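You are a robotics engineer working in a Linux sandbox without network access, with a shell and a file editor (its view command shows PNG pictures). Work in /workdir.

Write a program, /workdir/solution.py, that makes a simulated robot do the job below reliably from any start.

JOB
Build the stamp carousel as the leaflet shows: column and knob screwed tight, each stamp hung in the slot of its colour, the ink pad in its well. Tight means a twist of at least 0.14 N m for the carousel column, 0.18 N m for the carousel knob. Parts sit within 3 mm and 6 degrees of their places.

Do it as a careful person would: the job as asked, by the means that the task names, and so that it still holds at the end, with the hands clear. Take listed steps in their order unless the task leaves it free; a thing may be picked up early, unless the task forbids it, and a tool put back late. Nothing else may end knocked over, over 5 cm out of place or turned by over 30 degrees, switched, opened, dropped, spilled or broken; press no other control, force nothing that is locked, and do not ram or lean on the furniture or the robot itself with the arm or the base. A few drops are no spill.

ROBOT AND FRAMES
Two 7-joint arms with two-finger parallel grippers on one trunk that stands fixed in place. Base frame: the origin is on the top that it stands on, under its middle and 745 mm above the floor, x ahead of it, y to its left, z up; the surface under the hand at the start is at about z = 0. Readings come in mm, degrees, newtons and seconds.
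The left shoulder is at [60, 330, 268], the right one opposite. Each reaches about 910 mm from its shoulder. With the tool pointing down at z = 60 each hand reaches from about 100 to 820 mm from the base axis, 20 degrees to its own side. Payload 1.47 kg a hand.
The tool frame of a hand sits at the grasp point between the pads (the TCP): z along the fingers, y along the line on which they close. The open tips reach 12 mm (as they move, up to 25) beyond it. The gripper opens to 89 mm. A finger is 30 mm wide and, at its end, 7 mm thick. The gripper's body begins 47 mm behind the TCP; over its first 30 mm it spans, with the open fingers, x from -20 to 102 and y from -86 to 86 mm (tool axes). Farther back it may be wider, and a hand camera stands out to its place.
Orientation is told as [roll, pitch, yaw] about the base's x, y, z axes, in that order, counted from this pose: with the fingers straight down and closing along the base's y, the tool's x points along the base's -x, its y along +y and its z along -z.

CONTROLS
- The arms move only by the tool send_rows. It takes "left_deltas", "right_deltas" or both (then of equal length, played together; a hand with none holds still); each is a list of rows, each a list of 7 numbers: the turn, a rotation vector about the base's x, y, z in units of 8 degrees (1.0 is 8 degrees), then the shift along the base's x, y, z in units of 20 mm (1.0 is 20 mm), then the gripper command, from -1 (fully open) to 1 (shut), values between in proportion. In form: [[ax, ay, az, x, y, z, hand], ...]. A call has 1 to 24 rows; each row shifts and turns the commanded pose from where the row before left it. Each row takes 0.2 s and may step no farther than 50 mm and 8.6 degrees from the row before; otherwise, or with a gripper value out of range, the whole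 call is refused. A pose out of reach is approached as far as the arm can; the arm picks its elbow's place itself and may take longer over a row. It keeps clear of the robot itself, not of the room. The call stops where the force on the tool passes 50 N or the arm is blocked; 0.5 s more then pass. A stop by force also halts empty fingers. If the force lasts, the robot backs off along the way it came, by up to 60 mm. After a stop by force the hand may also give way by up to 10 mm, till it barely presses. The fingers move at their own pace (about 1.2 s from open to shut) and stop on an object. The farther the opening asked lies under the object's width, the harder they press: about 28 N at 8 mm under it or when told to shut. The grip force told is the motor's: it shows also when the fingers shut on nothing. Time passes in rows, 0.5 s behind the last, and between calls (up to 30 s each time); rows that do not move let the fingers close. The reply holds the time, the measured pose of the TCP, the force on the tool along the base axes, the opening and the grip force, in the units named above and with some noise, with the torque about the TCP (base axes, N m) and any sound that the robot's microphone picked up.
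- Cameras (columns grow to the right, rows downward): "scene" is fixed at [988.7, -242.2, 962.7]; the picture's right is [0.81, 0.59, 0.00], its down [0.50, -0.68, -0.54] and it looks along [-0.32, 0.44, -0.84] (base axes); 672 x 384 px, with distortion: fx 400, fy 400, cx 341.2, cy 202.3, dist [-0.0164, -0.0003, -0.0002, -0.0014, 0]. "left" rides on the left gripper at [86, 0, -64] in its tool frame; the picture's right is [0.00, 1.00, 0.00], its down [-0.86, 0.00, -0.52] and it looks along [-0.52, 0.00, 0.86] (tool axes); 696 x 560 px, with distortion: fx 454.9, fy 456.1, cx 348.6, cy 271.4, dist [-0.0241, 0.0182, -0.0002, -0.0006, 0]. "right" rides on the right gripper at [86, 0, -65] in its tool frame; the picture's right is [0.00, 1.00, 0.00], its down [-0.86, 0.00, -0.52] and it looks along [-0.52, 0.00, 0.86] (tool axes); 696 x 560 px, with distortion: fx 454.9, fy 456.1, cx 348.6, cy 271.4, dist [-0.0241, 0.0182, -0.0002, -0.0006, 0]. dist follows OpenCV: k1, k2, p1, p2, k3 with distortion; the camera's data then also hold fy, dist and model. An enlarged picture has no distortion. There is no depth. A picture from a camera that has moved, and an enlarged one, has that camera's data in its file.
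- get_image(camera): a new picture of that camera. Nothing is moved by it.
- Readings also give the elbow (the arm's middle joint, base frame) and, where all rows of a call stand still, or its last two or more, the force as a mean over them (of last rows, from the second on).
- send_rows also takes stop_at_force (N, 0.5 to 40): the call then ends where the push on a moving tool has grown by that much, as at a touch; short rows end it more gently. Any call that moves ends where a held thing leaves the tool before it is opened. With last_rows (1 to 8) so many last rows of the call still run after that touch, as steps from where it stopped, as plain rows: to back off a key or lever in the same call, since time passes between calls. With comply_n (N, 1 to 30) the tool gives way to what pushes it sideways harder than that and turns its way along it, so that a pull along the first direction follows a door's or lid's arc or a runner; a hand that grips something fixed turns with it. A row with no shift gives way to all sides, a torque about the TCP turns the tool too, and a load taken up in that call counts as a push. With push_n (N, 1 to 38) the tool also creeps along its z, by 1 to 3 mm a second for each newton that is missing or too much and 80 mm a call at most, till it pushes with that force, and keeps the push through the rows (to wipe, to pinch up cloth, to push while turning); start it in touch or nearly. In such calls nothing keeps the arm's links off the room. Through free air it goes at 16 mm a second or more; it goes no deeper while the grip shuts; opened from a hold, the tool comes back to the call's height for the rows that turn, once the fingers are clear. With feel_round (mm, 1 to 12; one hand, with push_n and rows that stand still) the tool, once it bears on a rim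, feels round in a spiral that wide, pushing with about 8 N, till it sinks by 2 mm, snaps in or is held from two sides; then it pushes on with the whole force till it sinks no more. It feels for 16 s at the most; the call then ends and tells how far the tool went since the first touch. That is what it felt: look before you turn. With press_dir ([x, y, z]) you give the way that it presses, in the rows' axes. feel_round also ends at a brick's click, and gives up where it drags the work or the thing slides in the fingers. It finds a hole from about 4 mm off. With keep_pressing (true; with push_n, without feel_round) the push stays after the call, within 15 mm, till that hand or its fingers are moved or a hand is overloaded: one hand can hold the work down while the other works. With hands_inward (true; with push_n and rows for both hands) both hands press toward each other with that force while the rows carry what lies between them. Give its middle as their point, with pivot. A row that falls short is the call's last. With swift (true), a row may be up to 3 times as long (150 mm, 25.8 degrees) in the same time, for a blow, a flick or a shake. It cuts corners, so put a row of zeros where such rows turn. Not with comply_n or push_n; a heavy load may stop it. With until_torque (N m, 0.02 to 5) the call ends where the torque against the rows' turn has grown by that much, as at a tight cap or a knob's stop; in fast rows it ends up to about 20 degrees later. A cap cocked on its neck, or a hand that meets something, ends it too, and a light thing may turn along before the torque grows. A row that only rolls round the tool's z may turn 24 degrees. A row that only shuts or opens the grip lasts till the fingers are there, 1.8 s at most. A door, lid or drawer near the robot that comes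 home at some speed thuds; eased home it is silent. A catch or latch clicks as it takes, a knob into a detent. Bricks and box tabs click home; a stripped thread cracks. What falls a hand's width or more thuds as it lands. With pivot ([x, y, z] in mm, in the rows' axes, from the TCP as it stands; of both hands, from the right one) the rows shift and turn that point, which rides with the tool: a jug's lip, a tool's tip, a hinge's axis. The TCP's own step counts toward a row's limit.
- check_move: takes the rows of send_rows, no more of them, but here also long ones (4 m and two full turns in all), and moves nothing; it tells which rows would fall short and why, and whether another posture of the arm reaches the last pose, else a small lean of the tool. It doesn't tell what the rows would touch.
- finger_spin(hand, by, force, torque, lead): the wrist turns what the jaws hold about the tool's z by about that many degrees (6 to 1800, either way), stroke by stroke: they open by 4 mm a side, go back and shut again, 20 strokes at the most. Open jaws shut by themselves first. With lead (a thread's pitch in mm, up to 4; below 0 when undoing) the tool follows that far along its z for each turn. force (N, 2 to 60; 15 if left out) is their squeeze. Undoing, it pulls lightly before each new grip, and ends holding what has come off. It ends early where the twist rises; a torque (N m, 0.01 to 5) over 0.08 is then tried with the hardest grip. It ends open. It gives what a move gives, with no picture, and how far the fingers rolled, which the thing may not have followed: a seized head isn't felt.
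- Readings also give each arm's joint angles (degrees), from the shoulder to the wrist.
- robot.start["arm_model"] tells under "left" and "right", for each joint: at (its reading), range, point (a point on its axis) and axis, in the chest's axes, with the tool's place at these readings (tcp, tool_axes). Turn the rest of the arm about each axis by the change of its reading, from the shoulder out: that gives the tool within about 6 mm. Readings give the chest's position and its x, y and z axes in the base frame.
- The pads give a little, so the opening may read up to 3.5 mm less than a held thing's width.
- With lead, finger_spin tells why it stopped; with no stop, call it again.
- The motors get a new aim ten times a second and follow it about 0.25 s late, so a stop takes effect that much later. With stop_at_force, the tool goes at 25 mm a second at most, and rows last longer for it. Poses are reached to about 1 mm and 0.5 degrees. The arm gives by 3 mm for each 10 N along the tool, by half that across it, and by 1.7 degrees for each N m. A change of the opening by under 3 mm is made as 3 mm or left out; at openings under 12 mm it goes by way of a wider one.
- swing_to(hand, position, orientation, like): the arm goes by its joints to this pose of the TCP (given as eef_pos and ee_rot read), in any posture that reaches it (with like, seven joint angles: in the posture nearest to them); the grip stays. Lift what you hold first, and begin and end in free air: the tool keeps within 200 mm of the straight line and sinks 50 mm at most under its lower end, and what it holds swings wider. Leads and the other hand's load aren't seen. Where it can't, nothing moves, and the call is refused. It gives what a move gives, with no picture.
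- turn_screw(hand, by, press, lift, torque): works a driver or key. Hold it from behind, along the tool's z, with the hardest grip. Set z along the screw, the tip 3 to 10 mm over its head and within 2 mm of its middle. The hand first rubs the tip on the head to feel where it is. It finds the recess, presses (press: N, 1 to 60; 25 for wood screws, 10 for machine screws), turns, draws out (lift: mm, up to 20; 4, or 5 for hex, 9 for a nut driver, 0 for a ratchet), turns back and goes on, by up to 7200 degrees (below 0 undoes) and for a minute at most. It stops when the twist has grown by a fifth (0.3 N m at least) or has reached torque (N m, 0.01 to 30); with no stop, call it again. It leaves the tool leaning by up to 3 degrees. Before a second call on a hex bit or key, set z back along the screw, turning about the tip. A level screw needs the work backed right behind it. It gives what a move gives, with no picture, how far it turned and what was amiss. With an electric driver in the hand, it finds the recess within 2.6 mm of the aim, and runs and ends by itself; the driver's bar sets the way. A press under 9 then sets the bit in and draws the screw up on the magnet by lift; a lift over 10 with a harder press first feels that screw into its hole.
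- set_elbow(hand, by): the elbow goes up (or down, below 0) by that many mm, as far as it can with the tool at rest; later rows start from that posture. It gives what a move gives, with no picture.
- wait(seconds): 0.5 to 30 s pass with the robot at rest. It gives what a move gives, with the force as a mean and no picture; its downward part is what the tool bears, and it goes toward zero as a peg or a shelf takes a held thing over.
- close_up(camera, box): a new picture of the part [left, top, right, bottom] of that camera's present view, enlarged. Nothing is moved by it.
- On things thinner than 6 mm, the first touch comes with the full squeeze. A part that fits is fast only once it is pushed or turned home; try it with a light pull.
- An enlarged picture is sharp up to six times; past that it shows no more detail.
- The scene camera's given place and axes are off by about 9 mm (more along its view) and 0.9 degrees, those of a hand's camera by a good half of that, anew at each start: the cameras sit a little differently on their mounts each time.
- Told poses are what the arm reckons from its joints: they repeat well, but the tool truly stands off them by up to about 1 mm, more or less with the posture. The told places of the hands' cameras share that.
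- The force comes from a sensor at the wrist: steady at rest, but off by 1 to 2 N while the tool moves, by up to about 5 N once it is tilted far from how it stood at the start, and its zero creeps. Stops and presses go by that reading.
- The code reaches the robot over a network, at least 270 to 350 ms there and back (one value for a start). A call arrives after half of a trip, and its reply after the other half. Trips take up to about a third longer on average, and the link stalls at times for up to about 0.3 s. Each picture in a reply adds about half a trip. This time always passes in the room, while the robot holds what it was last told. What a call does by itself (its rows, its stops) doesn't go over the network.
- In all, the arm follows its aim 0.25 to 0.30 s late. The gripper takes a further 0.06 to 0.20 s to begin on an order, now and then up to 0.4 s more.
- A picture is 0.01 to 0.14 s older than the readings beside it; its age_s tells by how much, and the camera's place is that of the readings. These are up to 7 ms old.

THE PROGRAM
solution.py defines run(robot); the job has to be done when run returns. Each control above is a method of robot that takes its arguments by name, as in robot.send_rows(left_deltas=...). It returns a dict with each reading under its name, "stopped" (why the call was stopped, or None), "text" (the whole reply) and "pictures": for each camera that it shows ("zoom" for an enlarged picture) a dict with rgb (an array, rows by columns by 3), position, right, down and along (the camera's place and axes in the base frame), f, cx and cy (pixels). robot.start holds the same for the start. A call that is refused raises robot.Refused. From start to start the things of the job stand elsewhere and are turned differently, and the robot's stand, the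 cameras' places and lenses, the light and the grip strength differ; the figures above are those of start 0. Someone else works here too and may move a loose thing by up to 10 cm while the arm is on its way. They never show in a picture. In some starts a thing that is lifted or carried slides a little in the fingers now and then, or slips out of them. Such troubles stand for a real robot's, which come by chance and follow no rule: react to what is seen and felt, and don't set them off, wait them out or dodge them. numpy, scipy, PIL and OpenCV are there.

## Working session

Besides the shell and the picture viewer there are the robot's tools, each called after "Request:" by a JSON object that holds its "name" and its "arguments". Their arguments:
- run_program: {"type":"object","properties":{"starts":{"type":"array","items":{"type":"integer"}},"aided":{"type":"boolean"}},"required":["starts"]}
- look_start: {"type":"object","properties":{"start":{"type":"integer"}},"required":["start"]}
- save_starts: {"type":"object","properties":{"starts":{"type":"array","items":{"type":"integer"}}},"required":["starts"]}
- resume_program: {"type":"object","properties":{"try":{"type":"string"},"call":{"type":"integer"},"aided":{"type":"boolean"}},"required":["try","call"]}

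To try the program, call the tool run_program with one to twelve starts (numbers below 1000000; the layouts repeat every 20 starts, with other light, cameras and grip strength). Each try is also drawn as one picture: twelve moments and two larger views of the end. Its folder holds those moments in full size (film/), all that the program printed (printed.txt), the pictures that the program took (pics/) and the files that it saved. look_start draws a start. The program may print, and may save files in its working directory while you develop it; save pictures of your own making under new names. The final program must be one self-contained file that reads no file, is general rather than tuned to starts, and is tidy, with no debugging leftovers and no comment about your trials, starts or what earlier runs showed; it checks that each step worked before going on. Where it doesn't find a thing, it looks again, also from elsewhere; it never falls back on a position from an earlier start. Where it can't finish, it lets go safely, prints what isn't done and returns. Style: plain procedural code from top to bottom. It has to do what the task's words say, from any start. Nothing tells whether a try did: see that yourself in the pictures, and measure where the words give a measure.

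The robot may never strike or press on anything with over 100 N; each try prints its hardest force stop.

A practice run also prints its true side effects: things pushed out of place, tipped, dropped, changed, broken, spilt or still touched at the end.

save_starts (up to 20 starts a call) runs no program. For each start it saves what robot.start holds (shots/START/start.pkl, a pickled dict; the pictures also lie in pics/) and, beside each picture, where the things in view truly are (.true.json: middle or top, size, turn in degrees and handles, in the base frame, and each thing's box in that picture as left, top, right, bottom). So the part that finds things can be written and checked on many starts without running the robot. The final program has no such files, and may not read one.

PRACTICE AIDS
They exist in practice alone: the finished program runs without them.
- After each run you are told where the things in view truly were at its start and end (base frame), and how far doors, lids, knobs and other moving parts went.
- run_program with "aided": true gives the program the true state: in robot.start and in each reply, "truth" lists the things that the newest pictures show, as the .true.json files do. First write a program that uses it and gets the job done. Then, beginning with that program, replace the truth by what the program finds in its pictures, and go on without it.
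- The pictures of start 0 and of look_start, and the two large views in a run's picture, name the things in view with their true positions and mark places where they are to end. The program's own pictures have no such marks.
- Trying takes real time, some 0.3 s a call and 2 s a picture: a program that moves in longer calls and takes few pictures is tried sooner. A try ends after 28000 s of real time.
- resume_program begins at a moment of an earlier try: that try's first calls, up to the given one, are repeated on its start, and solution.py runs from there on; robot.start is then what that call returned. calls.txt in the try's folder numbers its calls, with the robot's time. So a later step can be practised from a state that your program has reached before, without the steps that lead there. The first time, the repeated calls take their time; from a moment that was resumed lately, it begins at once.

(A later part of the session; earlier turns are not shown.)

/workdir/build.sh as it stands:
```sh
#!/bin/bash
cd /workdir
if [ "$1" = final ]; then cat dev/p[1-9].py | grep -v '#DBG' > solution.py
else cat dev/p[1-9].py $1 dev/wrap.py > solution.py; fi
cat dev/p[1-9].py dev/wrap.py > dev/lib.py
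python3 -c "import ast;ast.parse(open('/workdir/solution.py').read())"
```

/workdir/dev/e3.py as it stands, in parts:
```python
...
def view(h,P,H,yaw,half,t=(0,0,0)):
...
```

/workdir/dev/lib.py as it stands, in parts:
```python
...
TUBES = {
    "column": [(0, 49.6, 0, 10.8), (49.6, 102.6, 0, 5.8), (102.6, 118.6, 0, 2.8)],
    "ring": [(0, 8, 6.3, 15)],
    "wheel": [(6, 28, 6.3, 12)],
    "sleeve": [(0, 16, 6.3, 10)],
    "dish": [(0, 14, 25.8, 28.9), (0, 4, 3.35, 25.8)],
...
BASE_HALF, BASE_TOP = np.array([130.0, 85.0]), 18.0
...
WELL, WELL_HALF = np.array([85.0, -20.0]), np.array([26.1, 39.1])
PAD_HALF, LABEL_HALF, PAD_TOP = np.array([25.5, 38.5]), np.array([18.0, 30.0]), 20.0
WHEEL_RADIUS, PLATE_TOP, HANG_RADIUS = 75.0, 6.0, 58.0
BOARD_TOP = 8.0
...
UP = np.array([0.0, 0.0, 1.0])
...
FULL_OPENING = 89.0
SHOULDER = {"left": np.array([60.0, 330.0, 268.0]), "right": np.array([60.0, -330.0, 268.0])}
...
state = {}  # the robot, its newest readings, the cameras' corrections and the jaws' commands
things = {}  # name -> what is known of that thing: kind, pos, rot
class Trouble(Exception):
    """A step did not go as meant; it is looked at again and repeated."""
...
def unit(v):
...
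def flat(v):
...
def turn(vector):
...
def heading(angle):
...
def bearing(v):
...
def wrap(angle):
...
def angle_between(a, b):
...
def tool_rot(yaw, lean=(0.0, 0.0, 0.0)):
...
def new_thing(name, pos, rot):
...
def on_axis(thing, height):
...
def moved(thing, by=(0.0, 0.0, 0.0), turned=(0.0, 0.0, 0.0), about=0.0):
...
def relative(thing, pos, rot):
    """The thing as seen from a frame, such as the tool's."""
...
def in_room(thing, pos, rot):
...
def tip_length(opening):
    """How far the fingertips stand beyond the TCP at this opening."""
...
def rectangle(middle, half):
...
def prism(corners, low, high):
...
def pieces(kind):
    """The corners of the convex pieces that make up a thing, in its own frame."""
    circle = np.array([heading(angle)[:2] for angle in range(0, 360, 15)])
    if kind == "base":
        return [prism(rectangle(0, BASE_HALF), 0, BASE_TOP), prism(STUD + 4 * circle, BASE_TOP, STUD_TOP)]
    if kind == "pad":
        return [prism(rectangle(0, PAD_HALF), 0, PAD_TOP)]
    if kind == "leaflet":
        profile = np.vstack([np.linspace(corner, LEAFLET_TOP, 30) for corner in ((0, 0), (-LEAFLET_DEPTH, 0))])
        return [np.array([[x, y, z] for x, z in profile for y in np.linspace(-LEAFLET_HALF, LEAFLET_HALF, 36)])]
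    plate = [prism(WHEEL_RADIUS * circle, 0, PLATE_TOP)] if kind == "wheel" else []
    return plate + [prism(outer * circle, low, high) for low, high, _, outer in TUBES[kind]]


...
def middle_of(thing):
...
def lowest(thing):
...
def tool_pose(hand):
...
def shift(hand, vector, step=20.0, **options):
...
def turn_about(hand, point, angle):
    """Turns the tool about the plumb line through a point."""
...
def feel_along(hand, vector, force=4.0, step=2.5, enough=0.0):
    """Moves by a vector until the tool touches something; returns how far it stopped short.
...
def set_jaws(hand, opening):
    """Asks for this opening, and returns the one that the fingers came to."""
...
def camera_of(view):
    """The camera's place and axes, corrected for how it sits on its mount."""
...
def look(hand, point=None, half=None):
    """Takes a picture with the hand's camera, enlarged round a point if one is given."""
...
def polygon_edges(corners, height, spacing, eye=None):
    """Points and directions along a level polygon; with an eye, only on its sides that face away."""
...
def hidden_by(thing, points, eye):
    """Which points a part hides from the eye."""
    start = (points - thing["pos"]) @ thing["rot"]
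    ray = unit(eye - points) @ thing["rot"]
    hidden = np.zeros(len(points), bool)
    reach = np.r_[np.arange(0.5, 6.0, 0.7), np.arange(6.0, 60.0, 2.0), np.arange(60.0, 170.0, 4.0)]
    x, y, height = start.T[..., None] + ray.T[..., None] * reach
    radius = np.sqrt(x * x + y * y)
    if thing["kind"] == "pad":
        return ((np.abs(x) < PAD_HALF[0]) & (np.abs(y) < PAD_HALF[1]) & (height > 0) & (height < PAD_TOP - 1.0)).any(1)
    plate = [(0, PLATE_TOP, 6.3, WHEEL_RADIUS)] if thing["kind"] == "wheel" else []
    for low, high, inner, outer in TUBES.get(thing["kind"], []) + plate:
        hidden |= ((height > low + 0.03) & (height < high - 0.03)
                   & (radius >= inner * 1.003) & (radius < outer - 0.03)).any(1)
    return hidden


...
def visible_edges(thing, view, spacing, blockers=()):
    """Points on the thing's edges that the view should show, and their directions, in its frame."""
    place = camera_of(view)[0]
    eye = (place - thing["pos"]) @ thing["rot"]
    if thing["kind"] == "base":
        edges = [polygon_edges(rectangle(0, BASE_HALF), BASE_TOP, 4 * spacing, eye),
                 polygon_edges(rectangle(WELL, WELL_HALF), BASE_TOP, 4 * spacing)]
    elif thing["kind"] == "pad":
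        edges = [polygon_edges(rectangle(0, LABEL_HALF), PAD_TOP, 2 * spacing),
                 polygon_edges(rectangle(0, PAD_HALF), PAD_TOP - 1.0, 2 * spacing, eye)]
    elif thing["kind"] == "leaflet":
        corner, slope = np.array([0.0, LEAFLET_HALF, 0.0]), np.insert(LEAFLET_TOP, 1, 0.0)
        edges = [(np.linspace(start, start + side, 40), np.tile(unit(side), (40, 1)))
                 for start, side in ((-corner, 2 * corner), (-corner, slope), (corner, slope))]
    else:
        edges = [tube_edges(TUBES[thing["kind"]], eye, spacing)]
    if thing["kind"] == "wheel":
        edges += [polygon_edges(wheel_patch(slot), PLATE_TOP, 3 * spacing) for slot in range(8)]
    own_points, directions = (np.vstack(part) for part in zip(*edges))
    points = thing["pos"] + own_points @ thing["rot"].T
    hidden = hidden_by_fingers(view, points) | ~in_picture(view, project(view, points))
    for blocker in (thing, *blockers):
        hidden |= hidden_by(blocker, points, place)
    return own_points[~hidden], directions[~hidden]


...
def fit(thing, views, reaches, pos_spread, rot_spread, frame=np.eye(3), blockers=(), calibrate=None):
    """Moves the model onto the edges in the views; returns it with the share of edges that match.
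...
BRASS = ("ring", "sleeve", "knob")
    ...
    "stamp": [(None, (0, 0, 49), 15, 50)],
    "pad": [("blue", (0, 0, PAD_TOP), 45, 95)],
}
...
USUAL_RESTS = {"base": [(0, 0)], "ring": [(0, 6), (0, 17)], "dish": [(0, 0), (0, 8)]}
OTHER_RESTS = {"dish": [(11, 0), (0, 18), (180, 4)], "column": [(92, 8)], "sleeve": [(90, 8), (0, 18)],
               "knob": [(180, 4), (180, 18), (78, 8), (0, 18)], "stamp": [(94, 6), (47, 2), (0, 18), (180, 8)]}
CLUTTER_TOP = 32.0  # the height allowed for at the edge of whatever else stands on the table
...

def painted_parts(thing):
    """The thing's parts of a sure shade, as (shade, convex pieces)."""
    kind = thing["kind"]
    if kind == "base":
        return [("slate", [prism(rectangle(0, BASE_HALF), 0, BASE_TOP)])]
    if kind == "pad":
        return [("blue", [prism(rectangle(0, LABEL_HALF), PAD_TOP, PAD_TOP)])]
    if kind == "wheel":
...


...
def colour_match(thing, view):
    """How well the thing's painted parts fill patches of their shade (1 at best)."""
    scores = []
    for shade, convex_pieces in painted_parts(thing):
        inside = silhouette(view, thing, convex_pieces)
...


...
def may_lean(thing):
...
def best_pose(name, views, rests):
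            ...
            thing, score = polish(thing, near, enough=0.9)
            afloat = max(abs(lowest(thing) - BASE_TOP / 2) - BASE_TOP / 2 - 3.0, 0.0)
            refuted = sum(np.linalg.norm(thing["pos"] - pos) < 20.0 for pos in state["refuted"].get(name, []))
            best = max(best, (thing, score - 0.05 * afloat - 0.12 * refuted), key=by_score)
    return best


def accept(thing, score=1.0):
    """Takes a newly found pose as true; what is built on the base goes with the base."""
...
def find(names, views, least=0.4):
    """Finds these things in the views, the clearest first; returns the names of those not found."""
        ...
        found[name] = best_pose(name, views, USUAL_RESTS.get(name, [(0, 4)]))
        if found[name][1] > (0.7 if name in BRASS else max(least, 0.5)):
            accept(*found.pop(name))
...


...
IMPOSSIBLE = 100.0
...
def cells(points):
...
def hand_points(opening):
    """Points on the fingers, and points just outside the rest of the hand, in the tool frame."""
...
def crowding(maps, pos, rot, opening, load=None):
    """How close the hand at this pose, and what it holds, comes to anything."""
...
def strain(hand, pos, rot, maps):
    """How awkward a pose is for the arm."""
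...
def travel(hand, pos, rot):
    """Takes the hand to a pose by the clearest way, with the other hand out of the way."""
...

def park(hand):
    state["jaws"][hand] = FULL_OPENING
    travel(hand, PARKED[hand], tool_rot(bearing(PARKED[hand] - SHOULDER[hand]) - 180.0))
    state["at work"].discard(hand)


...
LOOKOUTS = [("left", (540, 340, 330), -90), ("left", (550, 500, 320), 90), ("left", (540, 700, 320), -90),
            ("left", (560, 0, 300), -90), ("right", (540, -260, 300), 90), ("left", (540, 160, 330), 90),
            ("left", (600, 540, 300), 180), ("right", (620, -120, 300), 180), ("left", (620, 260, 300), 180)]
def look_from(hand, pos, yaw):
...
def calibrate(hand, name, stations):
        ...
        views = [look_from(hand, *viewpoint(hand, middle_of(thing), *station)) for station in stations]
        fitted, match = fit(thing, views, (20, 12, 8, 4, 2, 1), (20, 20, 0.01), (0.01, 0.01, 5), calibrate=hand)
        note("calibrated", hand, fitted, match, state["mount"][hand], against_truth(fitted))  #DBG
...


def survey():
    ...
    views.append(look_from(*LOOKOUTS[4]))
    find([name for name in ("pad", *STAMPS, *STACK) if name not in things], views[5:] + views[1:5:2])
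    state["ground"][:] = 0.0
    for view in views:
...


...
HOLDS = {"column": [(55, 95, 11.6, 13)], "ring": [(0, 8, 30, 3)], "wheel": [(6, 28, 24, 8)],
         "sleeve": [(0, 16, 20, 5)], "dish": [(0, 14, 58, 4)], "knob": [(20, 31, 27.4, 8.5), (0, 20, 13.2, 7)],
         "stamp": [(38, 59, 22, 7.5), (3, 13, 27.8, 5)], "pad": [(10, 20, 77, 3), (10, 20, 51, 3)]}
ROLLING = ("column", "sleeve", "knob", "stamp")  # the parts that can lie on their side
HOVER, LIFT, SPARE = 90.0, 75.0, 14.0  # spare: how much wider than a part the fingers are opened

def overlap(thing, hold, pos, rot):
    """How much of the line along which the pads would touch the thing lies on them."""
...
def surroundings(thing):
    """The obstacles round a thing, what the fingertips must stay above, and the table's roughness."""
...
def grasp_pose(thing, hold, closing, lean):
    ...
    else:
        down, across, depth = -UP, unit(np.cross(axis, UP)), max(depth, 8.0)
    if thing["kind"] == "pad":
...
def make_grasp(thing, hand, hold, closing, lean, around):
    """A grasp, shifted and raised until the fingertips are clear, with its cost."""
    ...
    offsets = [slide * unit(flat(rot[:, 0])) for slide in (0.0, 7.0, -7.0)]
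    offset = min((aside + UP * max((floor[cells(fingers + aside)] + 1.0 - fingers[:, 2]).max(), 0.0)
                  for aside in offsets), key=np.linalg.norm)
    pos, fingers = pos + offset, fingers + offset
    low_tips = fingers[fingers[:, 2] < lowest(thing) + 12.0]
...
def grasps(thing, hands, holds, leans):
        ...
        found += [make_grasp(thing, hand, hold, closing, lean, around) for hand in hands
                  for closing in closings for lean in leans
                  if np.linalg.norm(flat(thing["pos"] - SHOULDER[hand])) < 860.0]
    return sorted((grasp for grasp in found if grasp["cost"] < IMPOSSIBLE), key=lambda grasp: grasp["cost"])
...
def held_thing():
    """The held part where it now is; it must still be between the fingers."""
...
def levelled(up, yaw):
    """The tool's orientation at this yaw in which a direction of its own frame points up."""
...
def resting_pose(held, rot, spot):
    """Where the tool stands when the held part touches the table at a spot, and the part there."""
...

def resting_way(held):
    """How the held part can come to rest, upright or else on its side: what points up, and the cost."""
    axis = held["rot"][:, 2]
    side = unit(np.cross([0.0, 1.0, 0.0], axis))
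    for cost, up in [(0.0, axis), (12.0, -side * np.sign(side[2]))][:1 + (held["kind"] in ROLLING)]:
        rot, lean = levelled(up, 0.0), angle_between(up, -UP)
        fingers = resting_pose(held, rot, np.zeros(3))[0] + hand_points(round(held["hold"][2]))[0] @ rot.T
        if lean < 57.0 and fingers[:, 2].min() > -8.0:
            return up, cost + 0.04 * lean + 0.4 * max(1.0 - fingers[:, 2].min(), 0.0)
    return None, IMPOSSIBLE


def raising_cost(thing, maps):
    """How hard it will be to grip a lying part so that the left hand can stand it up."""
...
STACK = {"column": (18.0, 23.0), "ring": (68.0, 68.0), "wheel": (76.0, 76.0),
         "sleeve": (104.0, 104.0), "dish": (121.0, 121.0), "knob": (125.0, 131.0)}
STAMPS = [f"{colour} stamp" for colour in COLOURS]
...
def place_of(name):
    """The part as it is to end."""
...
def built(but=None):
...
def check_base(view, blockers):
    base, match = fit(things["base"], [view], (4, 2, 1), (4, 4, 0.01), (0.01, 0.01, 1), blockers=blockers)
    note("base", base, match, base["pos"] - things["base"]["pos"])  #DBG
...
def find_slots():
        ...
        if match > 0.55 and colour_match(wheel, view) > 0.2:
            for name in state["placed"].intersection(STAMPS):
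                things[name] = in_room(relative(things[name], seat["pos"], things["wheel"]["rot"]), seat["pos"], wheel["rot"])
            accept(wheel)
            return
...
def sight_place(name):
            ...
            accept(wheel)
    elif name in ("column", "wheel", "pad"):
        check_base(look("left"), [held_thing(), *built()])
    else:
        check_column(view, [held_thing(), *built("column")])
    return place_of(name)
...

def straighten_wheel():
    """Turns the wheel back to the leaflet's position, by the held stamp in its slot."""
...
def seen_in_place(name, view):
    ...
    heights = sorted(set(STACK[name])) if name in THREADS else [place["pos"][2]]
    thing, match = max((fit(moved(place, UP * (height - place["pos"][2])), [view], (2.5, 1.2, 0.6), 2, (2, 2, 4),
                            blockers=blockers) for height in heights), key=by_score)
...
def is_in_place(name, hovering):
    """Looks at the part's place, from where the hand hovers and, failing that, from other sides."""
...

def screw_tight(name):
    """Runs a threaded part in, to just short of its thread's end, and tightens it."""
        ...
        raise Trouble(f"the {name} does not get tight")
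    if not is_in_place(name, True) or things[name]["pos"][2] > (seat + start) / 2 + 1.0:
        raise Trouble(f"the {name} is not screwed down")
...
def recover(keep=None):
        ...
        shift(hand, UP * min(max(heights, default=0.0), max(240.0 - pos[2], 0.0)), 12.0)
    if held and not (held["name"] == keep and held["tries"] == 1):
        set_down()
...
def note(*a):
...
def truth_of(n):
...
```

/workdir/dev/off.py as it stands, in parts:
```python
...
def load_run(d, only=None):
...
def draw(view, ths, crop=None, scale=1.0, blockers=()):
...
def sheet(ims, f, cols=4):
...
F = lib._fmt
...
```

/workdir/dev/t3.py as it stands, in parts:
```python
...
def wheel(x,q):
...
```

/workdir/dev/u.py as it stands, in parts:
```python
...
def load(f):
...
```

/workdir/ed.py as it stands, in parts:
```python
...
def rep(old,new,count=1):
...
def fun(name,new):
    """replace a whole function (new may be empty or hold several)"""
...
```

View /workdir/v/a.png

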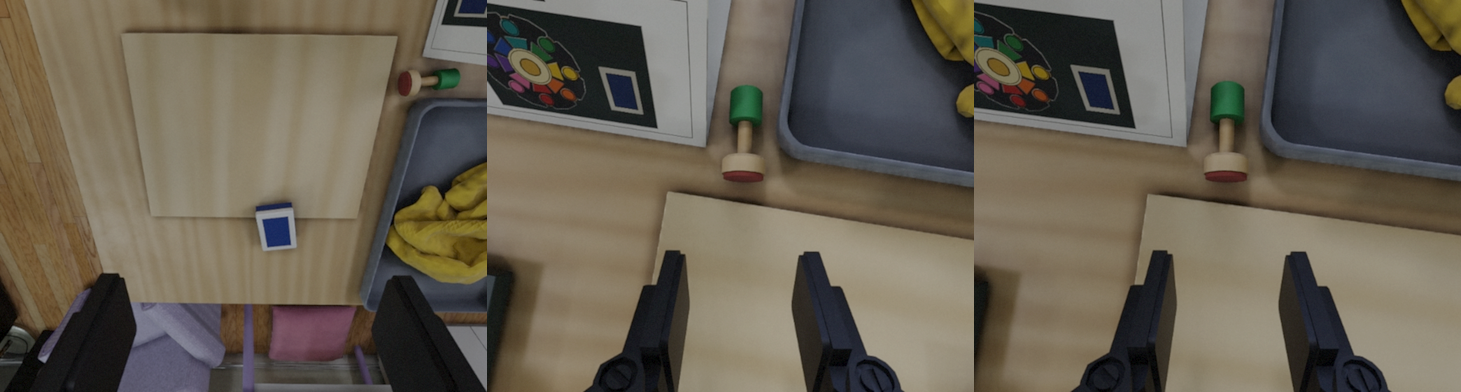

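```bash
cd /workdir/dev && cat >> off.py <<'EOF'
def at(run, n, L=None):
    """Restores the state of a run after call n."""
    L = L or pickle.load(open('/workdir/runs/%s/log.pkl' % run, 'rb'))
    a, b = pickle.loads(L['snaps'][n]); state.update(a); things.clear(); things.update(b)
    state['ground'] = L['ground']; state['readings'] = L['log'][n - 1][2]
    return L
EOF
cat > t20.py <<'EOF'
from off import *
L=at('021_start10',539)
th=things['green stamp']; print(F(th), F(things['leaflet']))
ar=surroundings(th); maps=ar[0]
for hold in HOLDS['stamp']:
  for sign in (1,-1):
    c=sign*np.cross(th['rot'][:,2],UP); out=[]
    for lean in (0,15,25,35,45,55,-15,-25,-35,-45,-55):
        g=make_grasp(th,'left',hold,c,lean,ar); pos,rot=g['pos'],g['rot']
        P=[pos,pos-rot[:,2]*30,pos-rot[:,2]*90,pos+UP*75]
        out.append('%d:o%d s%.0f c%s'%(lean,overlap(th,hold,pos,rot),max(strain('left',p,rot,maps) for p in P),[int(crowding(maps,p,rot,hold[2]+14)) for p in P]))
    print(hold,sign,' | '.join(out))
at('021_start10',634,L)
th=things['green stamp']; print(F(th))
ar=surroundings(th); maps=ar[0]; hold=HOLDS['stamp'][0]
for sign in (1,-1):
    c=sign*np.cross(th['rot'][:,2],UP); out=[]
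    for lean in (35,45,55,-35,-45,-55):
        g=make_grasp(th,'left',hold,c,lean,ar); pos,rot=g['pos'],g['rot']
        P=[pos,pos-rot[:,2]*30,pos-rot[:,2]*90,pos+UP*75]
        out.append('%d:%.1f o%d s%s c%s w%.1f'%(lean,g['cost'],overlap(th,hold,pos,rot),[int(strain('left',p,rot,maps)) for p in P],[int(crowding(maps,p,rot,hold[2]+14)) for p in P],resting_way(g['held'])[1]))
    print(sign,' | '.join(out))
print(raising_cost(th,maps))
EOF
python3 t20.py
```

```text
<green stamp [373.3 483.3 14.5] t93.6>-173 y24.9> <leaflet [352.5 245.3 0.0] t0.0>86 y-0.0>
(38, 59, 22, 7.5) 1 0:o0 s2 c[105, 105, 0, 105] | 15:o0 s5 c[105, 0, 0, 0] | 25:o0 s6 c[5, 0, 0, 0] | 35:o0 s7 c[5, 0, 0, 0] | 45:o0 s8 c[5, 0, 0, 0] | 55:o0 s8 c[5, 0, 0, 0] | -15:o0 s102 c[105, 105, 105, 105] | -25:o0 s100 c[105, 105, 105, 105] | -35:o0 s102 c[105, 105, 105, 105] | -45:o0 s102 c[105, 105, 105, 105] | -55:o0 s101 c[105, 105, 105, 105]
(38, 59, 22, 7.5) -1 0:o0 s0 c[5, 0, 0, 0] | 15:o0 s101 c[105, 105, 2, 0] | 25:o0 s100 c[105, 105, 105, 5] | 35:o0 s102 c[105, 105, 105, 105] | 45:o0 s102 c[105, 105, 105, 105] | 55:o0 s102 c[105, 105, 105, 105] | -15:o0 s0 c[5, 0, 0, 0] | -25:o0 s0 c[5, 0, 0, 0] | -35:o0 s0 c[5, 0, 0, 0] | -45:o0 s0 c[5, 0, 0, 0] | -55:o0 s0 c[5, 0, 0, 0]
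(3, 13, 27.8, 5) 1 0:o0 s3 c[105, 105, 0, 2] | 15:o0 s6 c[5, 0, 0, 0] | 25:o0 s7 c[5, 0, 0, 0] | 35:o0 s8 c[5, 0, 0, 0] | 45:o0 s8 c[5, 0, 0, 0] | 55:o3 s9 c[5, 0, 0, 0] | -15:o0 s100 c[105, 105, 105, 105] | -25:o0 s100 c[105, 105, 105, 105] | -35:o0 s102 c[105, 105, 105, 105] | -45:o0 s102 c[105, 105, 105, 105] | -55:o0 s100 c[105, 105, 105, 105]
(3, 13, 27.8, 5) -1 0:o0 s1 c[5, 0, 0, 0] | 15:o0 s100 c[5, 2, 0, 0] | 25:o0 s100 c[105, 105, 105, 0] | 35:o0 s102 c[105, 105, 105, 105] | 45:o0 s103 c[105, 105, 105, 105] | 55:o0 s104 c[105, 105, 105, 105] | -15:o0 s0 c[5, 0, 0, 0] | -25:o0 s0 c[5, 0, 0, 0] | -35:o0 s0 c[5, 0, 0, 0] | -45:o0 s0 c[105, 0, 0, 0] | -55:o3 s1 c[105, 100, 0, 0]
<green stamp [487.0 548.9 22.0] t90.4>100 y7.6>
1 35:2.6 o17 s[0, 0, 0, 0] c[0, 0, 0, 0] w13.4 | 45:3.3 o15 s[0, 0, 0, 0] c[0, 0, 0, 0] w13.8 | 55:3.9 o15 s[1, 1, 1, 0] c[0, 0, 0, 0] w14.2 | -35:1.9 o17 s[0, 0, 0, 0] c[0, 0, 0, 0] w2.2 | -45:102.3 o15 s[0, 0, 0, 0] c[100, 0, 0, 0] w1.8 | -55:105.1 o15 s[0, 1, 2, 0] c[100, 100, 0, 0] w1.4
-1 35:3.0 o17 s[1, 1, 1, 0] c[0, 0, 0, 0] w2.2 | 45:3.5 o15 s[1, 1, 1, 1] c[0, 0, 0, 0] w1.8 | 55:6.1 o15 s[2, 2, 3, 1] c[0, 0, 0, 0] w1.4 | -35:1.9 o17 s[0, 0, 0, 0] c[0, 0, 0, 0] w13.4 | -45:102.3 o15 s[0, 0, 0, 0] c[100, 0, 0, 0] w13.8 | -55:102.7 o15 s[0, 0, 0, 0] c[100, 100, 0, 0] w14.2
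1.1821869077350682
```

```bash
cd /workdir && cat ed.py && python3 - <<'EOF'
from ed import *
rep('''        edges = [polygon_edges(rectangle(0, LABEL_HALF), PAD_TOP, 2 * spacing),
                 polygon_edges(rectangle(0, PAD_HALF), PAD_TOP - 1.0, 2 * spacing, eye)]''',
'''        edges = [polygon_edges(rectangle(0, LABEL_HALF), PAD_TOP, 2 * spacing),
                 polygon_edges(rectangle(0, PAD_HALF), PAD_TOP - 1.0, 2 * spacing, eye if eye[2] > PAD_TOP else None),
                 *(polygon_edges(rectangle(0, PAD_HALF), height, 3 * spacing) for height in (0.0, LID_RIM))]''')
rep('''PAD_HALF, LABEL_HALF, PAD_TOP = np.array([25.5, 38.5]), np.array([18.0, 30.0]), 20.0
''','''PAD_HALF, LABEL_HALF, LID_RIM, PAD_TOP = np.array([25.5, 38.5]), np.array([18.0, 30.0]), 14.0, 20.0
''')
EOF
./build.sh && cd dev && cat > t21.py <<'EOF'
from off import *
L,V,T=load_run('/workdir/runs/021_start7',only=[447,448,461,471,481,490])
state['mount']=L['mount']; ims=[]
for v in V:
    if v['n'] not in (448,461,471,481,490): continue
    t=[x for k,x in v['truth'].items() if 'pad tin' in k][0]
    best=None
    for az in range(0,360,45):
        R=turn(UP*t['yaw'])
        if t['tilt']>90: R=turn(heading(az)*8)@R@turn([180,0,0])
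        th=new_thing('pad',np.array(t['centre'])-R[:,2]*10,R)
        r=fit(th,[v],(3,1.5,0.7),(1,1,1),(4,4,2))
        if best is None or r[1]>best[1]: best=r
    print(v['n'],F(best),F(on_axis(best[0],10)-t['centre']),t['tilt'],t['size'])
    ims.append(draw(v,[best[0]],crop=(middle_of(best[0]),52,500)))
sheet(ims,'/workdir/v/a.png',3)
EOF
python3 t21.py
```

```text
"""helpers to edit the source parts"""
import re,glob
def rep(old,new,count=1):
    hits=[p for p in sorted(glob.glob('/workdir/dev/p[1-9].py')) if old in open(p).read()]
    assert len(hits)==1,(hits,old)
    s=open(hits[0]).read(); assert s.count(old)==count,(s.count(old),old); open(hits[0],'w').write(s.replace(old,new))
def fun(name,new):
    """replace a whole function (new may be empty or hold several)"""
    for p in sorted(glob.glob('/workdir/dev/p[1-9].py')):
        s=open(p).read(); m=re.search(r'^def %s\(.*?(?=^\S|\Z)'%name,s,re.S|re.M)
        if m:
            m=re.search(r'^def %s\(.*?\n(?:(?:[ \t].*)?\n)*'%name,s if s.endswith('\n') else s+'\n',re.M)
            body=m.group(0); tail=body[len(body.rstrip('\n')):]
            open(p,'w').write(s[:m.start()]+(new.strip('\n')+tail if new.strip() else '')+s[m.end():]); return
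    raise KeyError(name)
448 [<pad [444.5 483.8 8.3] t0.2>-21 y-101.2> 0.88] [-0.5 -0.2 0.3] 0 [51.0, 77.0, 20.0]
461 [<pad [459.5 410.1 24.2] t172.7>99 y-128.7> 0.84] [-1.7 -1.7 -1.7] 172 [51.0, 77.0, 20.0]
471 [<pad [462.7 411.2 23.6] t170.7>107 y-129.0> 0.86] [1.3 -0.2 -2.3] 172 [51.0, 77.0, 20.0]
481 [<pad [459.4 410.5 23.3] t172.2>95 y-128.8> 0.86] [-1.8 -1.1 -2.6] 172 [51.0, 77.0, 20.0]
490 [<pad [460.0 412.5 23.0] t170.2>83 y-129.0> 1.00] [-0.8 1.2 -2.8] 172 [51.0, 77.0, 20.0]
```

View /workdir/v/a.png

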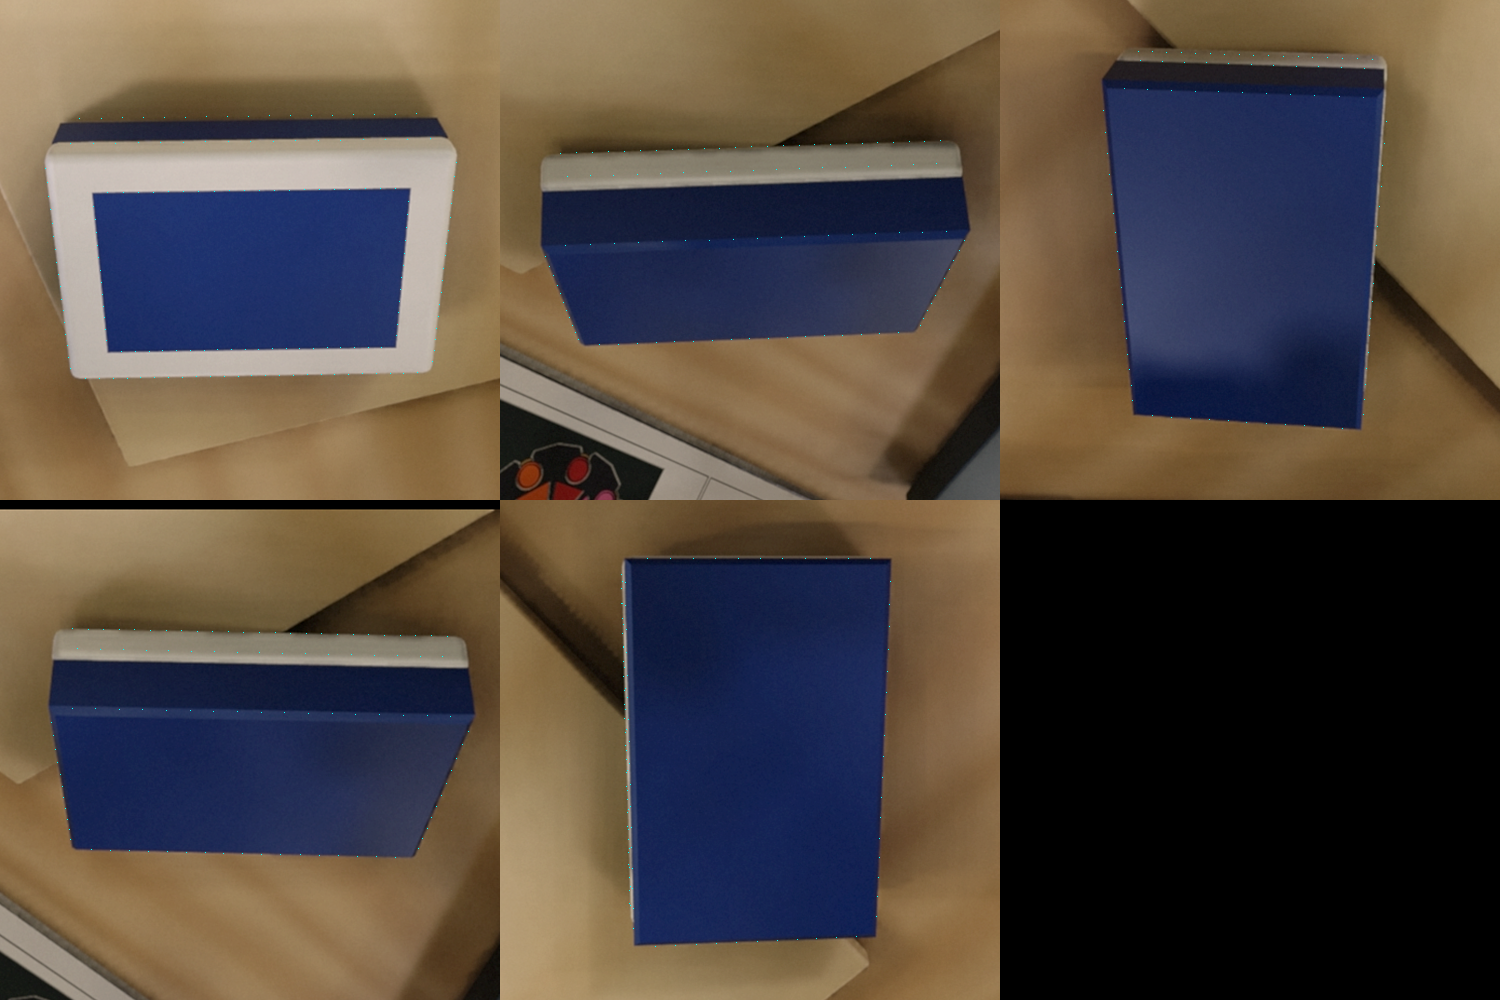

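```bash
cd /workdir
python3 - <<'EOF'
from ed import *
# pad model
rep('''                 *(polygon_edges(rectangle(0, PAD_HALF), height, 3 * spacing) for height in (0.0, LID_RIM))]''',
'''                 polygon_edges(rectangle(0, PAD_HALF), LID_RIM, 3 * spacing),
                 polygon_edges(rectangle(0, TIN_HALF), 1.0, 3 * spacing)]''')
rep('''PAD_HALF, LABEL_HALF, LID_RIM, PAD_TOP = np.array([25.5, 38.5]), np.array([18.0, 30.0]), 14.0, 20.0
''','''PAD_HALF, TIN_HALF, LABEL_HALF = np.array([25.5, 38.5]), np.array([25.0, 38.0]), np.array([18.0, 30.0])
LID_RIM, PAD_TOP = 13.5, 20.0
''')
rep('''        return ((np.abs(x) < PAD_HALF[0]) & (np.abs(y) < PAD_HALF[1]) & (height > 0) & (height < PAD_TOP - 1.0)).any(1)''',
'''        return ((np.abs(x) < TIN_HALF[0]) & (np.abs(y) < TIN_HALF[1]) & (height > 1.0) & (height < PAD_TOP - 1.0)).any(1)''')
rep('''def painted_parts(thing):
    """The thing's parts of a sure shade, as (shade, convex pieces)."""''','''def painted_parts(thing, view):
    """The thing's parts of a sure shade, as (shade, convex pieces)."""''')
rep('''    if kind == "pad":
        return [("blue", [prism(rectangle(0, LABEL_HALF), PAD_TOP, PAD_TOP)])]''','''    if kind == "pad":
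        label, tin = prism(rectangle(0, LABEL_HALF), PAD_TOP, PAD_TOP), prism(rectangle(0, TIN_HALF), 0, LID_RIM)
        return [("blue", [label if unit(view["place"] - thing["pos"]) @ thing["rot"][:, 2] > 0.45 else tin])]''')
rep('in painted_parts(thing):','in painted_parts(thing, view):')
rep('''    "pad": [("blue", (0, 0, PAD_TOP), 45, 95)],''','''    "pad": [("blue", (0, 0, PAD_TOP), 45, 95), ("blue", (0, 0, 3), 70, 105)],''')
rep('''OTHER_RESTS = {"dish": [(11, 0), (0, 18), (180, 4)], "column": [(92, 8)], "sleeve": [(90, 8), (0, 18)],
               "knob": [(180, 4), (180, 18), (78, 8), (0, 18)], "stamp": [(94, 6), (47, 2), (0, 18), (180, 8)]}''',
'''OTHER_RESTS = {"column": [(92, 8)], "sleeve": [(90, 8), (0, 18)], "pad": [(180, 4), (90, 4), (0, 18), (180, 18)],
               "dish": [(11, 0), (0, 18), (180, 4), (180, 18), (90, 4)],
               "knob": [(180, 4), (180, 18), (71, 6), (92, 6), (0, 18)],
               "stamp": [(94, 6), (94, 18), (47, 2), (0, 18), (180, 8)]}''')
fun('settle','''
def fit_flat(thing, views, reaches, spread, **options):
    """Fits a thing that can only slide and turn on what it stands on."""
    return fit(thing, views, reaches, (spread, spread, 1e-3), (1e-3, 1e-3, spread / 4.0), **options)


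def settle(thing, views, reaches, rise=4.0):
    """Fits a thing that rests on the table or a board; returns it with a score (1 at best)."""
    lean = 6.0 if may_lean(thing) else 0.4
    if thing["kind"] == "base":
        thing, match = fit_flat(dict(thing, pos=flat(thing["pos"])), views, (20, 12, 6, 3, 1.5), 20.0)
    else:
        thing, match = fit(thing, views, reaches, (6, 6, rise), (lean, lean, 8))
    if lowest(thing) < -1.5:
        sight = middle_of(thing) - camera_of(views[0])[0]
        thing = moved(thing, -sight * lowest(thing) / sight[2])
        thing, match = fit(thing, views, reaches[-2:], (6, 6, 0.05), (lean, lean, 8))
    afloat = max(lowest(thing) - BASE_TOP - 3.0, 0.0)
    return thing, match * (0.25 + np.mean([colour_match(thing, view) for view in views])) - 0.05 * afloat
''')
rep('''            afloat = max(abs(lowest(thing) - BASE_TOP / 2) - BASE_TOP / 2 - 3.0, 0.0)
            refuted = sum(np.linalg.norm(thing["pos"] - pos) < 20.0 for pos in state["refuted"].get(name, []))
            best = max(best, (thing, score - 0.05 * afloat - 0.12 * refuted), key=by_score)''',
'''            astray = max(np.linalg.norm(thing["pos"] - things.get(name, thing)["pos"]) - 150.0, 0.0)
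            refuted = sum(np.linalg.norm(thing["pos"] - pos) < 20.0 for pos in state["refuted"].get(name, []))
            best = max(best, (thing, score - min(astray / 2000.0, 0.1) - 0.12 * refuted), key=by_score)''')
rep('''        if found[name][1] > (0.7 if name in BRASS else max(least, 0.5)):''','''        if found[name][1] > (0.5 if name.endswith("stamp") else 0.7):''')
rep('''fit(thing, views, (20, 12, 8, 4, 2, 1), (20, 20, 0.01), (0.01, 0.01, 5), calibrate=hand)''','''fit_flat(thing, views, (20, 12, 8, 4, 2, 1), 20.0, calibrate=hand)''')
rep('''fit(things["base"], [view], (4, 2, 1), (4, 4, 0.01), (0.01, 0.01, 1), blockers=blockers)''','''fit_flat(things["base"], [view], (4, 2, 1), 4.0, blockers=blockers)''')
rep('''    find([name for name in ("pad", *STAMPS, *STACK) if name not in things], views[5:] + views[1:5:2])
''','''    missing = find([name for name in ("pad", *STAMPS, *STACK) if name not in things], views[5:] + views[1:5:2])
    for lookout in LOOKOUTS[5:]:
        if missing:
            views.append(look_from(*lookout))
            missing = find(missing, views[-1:], least=0.5)
''')
rep('''def park(hand):
    state["jaws"][hand] = FULL_OPENING
''','''def park(hand):
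''')
# grasps
rep('''"pad": [(10, 20, 77, 3), (10, 20, 51, 3)]}
ROLLING = ("column", "sleeve", "knob", "stamp")  # the parts that can lie on their side
''','''"pad": [(0, 20, 77, -2), (0, 20, 51, -2)]}
''')
rep('''        down, across, depth = -UP, unit(np.cross(axis, UP)), max(depth, 8.0)''','''        down, across, depth = -UP, unit(np.cross(axis, UP)), max(depth, 8.0 if width < 40.0 else 3.0)''')
rep('''    offset = min((aside + UP * max((floor[cells(fingers + aside)] + 1.0 - fingers[:, 2]).max(), 0.0)
                  for aside in offsets), key=np.linalg.norm)
''','''    offset = min((aside + UP * max((floor[cells(fingers + aside)] + 1.0 - fingers[:, 2]).max(), 0.0) for aside in offsets),
                 key=lambda by: np.linalg.norm(by) + 10.0 * (overlap(thing, hold, pos + by, rot) < 4))
''')
rep('''                  for closing in closings for lean in leans
                  if np.linalg.norm(flat(thing["pos"] - SHOULDER[hand])) < 860.0]''','''                  for closing in closings for lean in leans
                  if abs(unit(closing)[2]) < 0.6 and np.linalg.norm(flat(thing["pos"] - SHOULDER[hand])) < 860.0]''')
fun('resting_way','''
def resting_way(held):
    """How the held part can come to rest, upright or else on its side: what points up, and the cost."""
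    axis = held["rot"][:, 2]
    side = unit(np.cross([0.0, 1.0, 0.0], axis))
    can_lie = held["kind"] not in ("ring", "wheel") and held["hold"] != HOLDS["pad"][1]
    for cost, up in [(0.0, axis), (12.0, -side * np.sign(side[2]))][:1 + can_lie]:
        rot, lean = levelled(up, 0.0), angle_between(up, -UP)
        fingers = resting_pose(held, rot, np.zeros(3))[0] + hand_points(round(held["hold"][2]))[0] @ rot.T
        if lean < 63.0 and fingers[:, 2].min() > -8.0:
            return up, cost + 0.04 * lean + 0.4 * max(lean - 50.0, 0.0) + 0.4 * max(1.0 - fingers[:, 2].min(), 0.0)
    return None, IMPOSSIBLE
''')
rep('''    elif name in ("column", "wheel", "pad"):
        check_base(look("left"), [held_thing(), *built()])
    else:
        check_column''','''    elif name in ("column", "pad"):
        check_base(look("left"), [held_thing(), *built()])
    elif name != "wheel":  # the wheel hides all that is under it
        check_column''')
fun('straighten_wheel','''
def turn_wheel_to(yaw):
    """Takes note that the wheel, with the stamps on it, now stands at this yaw."""
    hub, angle = things["wheel"]["pos"], yaw - bearing(things["wheel"]["rot"][:, 0])
    for name in ("wheel", *state["placed"].intersection(STAMPS)):
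        things[name] = moved(things[name], turned=UP * angle, about=hub)


def straighten_wheel():
    """Turns the wheel back to the leaflet's position, by the held stamp in its slot."""
    stamp, hub = held_thing(), things["wheel"]["pos"]
    yaw = bearing(on_axis(stamp, 25.0) - hub) - 45.0 * STAMPS.index(stamp["name"])
    astray = wrap(bearing(things["base"]["rot"][:, 0]) - yaw)
    if 1.5 < abs(astray) < 25.0:
        turn_about("left", hub, astray)
    turn_wheel_to(bearing(on_axis(held_thing(), 25.0) - hub) - 45.0 * STAMPS.index(stamp["name"]))
''')
rep('''            for name in state["placed"].intersection(STAMPS):
                things[name] = in_room(relative(things[name], seat["pos"], things["wheel"]["rot"]), seat["pos"], wheel["rot"])
            accept(wheel)''','''            turn_wheel_to(bearing(wheel["rot"][:, 0]))
            accept(wheel)''')
rep('''def screw_tight(name):''','''def stands_high_by(name):
    """How far a threaded part stands over its seat, felt with the shut fingertips on its top."""
    top = on_axis(place_of(name), TUBES[name][-1][1] + tip_length(0.0))
    state["jaws"]["left"] = 0.0
    travel("left", top + UP * 25.0, tool_rot(bearing(top - SHOULDER["left"]) - 180.0))
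    set_jaws("left", 0.0)
    touched = feel_along("left", top - UP * 4.0 - tool_pose("left")[0], force=3.0, enough=6.5)
    height = tool_pose("left")[0][2] - top[2]
    note("top", name, touched, height, truth_of(name))  #DBG
    shift("left", UP * LIFT)
    if not touched:
        state["doubtful"].add("base")
        raise Trouble(f"the {name} is not felt in its place")
    return height


def screw_tight(name):''')
rep('''    if not is_in_place(name, True) or things[name]["pos"][2] > (seat + start) / 2 + 1.0:''','''    if stands_high_by(name) > 2.5:''')
rep('''    if held and not (held["name"] == keep and held["tries"] == 1):''','''    if held and (held["name"] != keep or held["tries"] != 1 or "base" in state["doubtful"]):''')
rep('''[view], (2.5, 1.2, 0.6), 2, (2, 2, 4),''','''[view], (3.5, 1.5, 0.6), 2, (2, 2, 4),''')
EOF
grep -n "ROLLING\|BRASS" dev/p*.py; ./build.sh && cd dev && python3 t21.py && python3 t15.py 1 2 4 8 10 13 16 19
```

```text
dev/p3.py:13:BRASS = ("ring", "sleeve", "knob")
dev/p3.py:62:    return [] if kind == "column" else [("brass" if kind in BRASS else "cream", pieces(kind))]
448 [<pad [444.5 483.8 8.3] t0.2>-13 y-101.2> 1.00] [-0.5 -0.2 0.3] 0 [51.0, 77.0, 20.0]
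461 [<pad [461.1 412.0 26.4] t172.9>100 y-128.6> 1.00] [-0.1 0.2 0.5] 172 [51.0, 77.0, 20.0]
471 [<pad [461.3 411.8 25.4] t172.7>92 y-128.7> 0.99] [0.3 0.1 -0.5] 172 [51.0, 77.0, 20.0]
481 [<pad [460.7 412.1 25.8] t172.7>99 y-128.7> 1.00] [-0.5 0.4 -0.1] 172 [51.0, 77.0, 20.0]
490 [<pad [460.6 412.2 25.2] t172.2>110 y-128.6> 1.00] [-0.9 0.5 -0.7] 172 [51.0, 77.0, 20.0]
1 dish: D12(3.3+0.0) | knob: r h0 l15(0.6)->[544 -20] t0(5.4) D0(0.0+0.0) | red : D12(0.5+1.0) | blue: l h0 l0(2.5)->[512 628] t90(17.8) l h0 l45(3.3)->[544 644] t0(4.4) D0(0.0+0.8) [5s] | pink: l h0 l25(5.4)->[512 628] t90(19.6) l h0 l45(3.3)->[544 644] t0(4.4) D0(0.0+0.9)
2 slee: r h0 l0(1.9)->[534 -20] t0(4.1) D0(1.6+0.0) | dish: r h0 l15(4.0)->[578 124] t0(7.9) D0(0.8+0.0) [4s] | knob: D12(0.5+0.0) | oran: D-12(1.9+0.8) | pink: D20(2.0+1.1) | purp: l h0 l15(3.2)->[560 602] t90(19.4) l h0 l45(3.3)->[552 632] t0(5.4) D0(0.2+0.8) [6s] | yell: l h0 l15(4.7)->[614 608] t90(19.5) l h0 l45(3.0)->[622 588] t0(5.3) D0(0.0+0.8)
4 dish: D12(3.7+0.0) | knob: r h1 l55(6.2)->[534 -24] t90(19.6) l h0 l55(4.6)->[526 -24] t0(4.1) D0(0.0+0.0) [5s] | yell: D12(0.5+1.3) | blue: l h0 l15(3.8)->[526 598] t90(19.0) l h0 l45(3.4)->[528 646] t0(4.5) D0(0.0+0.8)
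8 slee: D0(4.6+0.0) | dish: D12(3.9+0.0) | knob: D20(2.4+0.0) | pink: l h0 l0(1.9)->[436 644] t90(18.0) l h0 l45(3.5)->[456 662] t0(5.0) D0(0.0+0.8) | purp: l h0 l15(3.9)->[436 634] t90(19.4) l h0 l45(3.6)->[460 650] t0(5.0) D0(0.0+0.8) [5s] | pad: l h0 l25(4.9)->[704 376] t0(7.6) D0(0.3+0.4)
10 dish: r h0 l15(3.6)->[600 -50] t0(7.9) D0(1.5+0.0) [4s] | knob: D12(1.6+0.0) | blue: l h0 l25(2.2)->[630 496] t0(4.5) D0(0.0+0.8) | yell: l h0 l0(5.7)->[628 492] t0(5.5) D0(0.0+0.8) | gree: l h1 l35(19.1)->[614 524] t90(22.1) l h0 l45(3.3)->[628 492] t0(4.5) D0(0.0+0.8) | teal: l h1 l15(5.1)->[612 488] t90(18.4) l h0 l45(3.1)->[628 492] t0(4.6) D0(0.0+0.9) | pad: l h1 l0(2.4)->[602 498] t0(4.7) D0(0.9+9.8)
13 whee: D12(0.7+0.0) | dish: D20(4.9+0.1) | knob: r h1 l55(5.1)->[490 -60] t90(20.1) l h0 l55(4.8)->[482 -64] t0(4.9) D0(0.0+0.0) [6s] | purp: l h0 l0(5.5)->[554 588] t0(5.0) D0(0.0+0.9) | pink: l h1 l15(6.9)->[524 616] t90(18.7) l h0 l45(3.2)->[554 588] t0(4.4) D0(0.0+0.8) [5s]
16 dish: r h0 l0(1.9)->[582 -44] t0(5.8) D0(0.6+0.0) | knob: D20(2.2+0.1) | purp: D12(0.7+5.3) | teal: D12(1.1+1.7) | gree: l h0 l15(4.3)->[538 614] t90(18.7) l h0 l45(3.2)->[552 636] t0(4.4) D0(0.0+1.0) | oran: l h0 l15(4.9)->[538 614] t90(18.6) l h0 l45(3.2)->[552 636] t0(4.4) D0(0.0+0.8) | pink: l h1 l25(7.4)->[520 580] t90(20.1) l h0 l45(3.4)->[552 630] t0(4.5) D0(0.0+0.9)
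19 dish: r h0 l0(2.0)->[526 -46] t0(3.8) D0(0.3+0.0) | knob: D20(2.1+0.0) | red : D12(1.9+0.9) | oran: D12(3.0+1.7)
```

```bash
cd /workdir && cat > sm.sh <<'EOF'
#!/bin/bash
# sm.sh RUNNO : troubles and oddities of all starts of a run
for d in runs/$1_start*; do echo "== $(basename $d) $(tail -1 $d/out.txt | cut -c1-60)"; grep -E "TROUBLE|CRASH|leant|heard|Error|missed" $d/out.txt | sed 's/; the commanded pose is now the measured one//; s/ stamp//g; s/   >> send_rows//; s/stopped in row//' | cut -c1-110 | head -${2:-12}; done
EOF
chmod +x sm.sh
```

```text
(no output)
```

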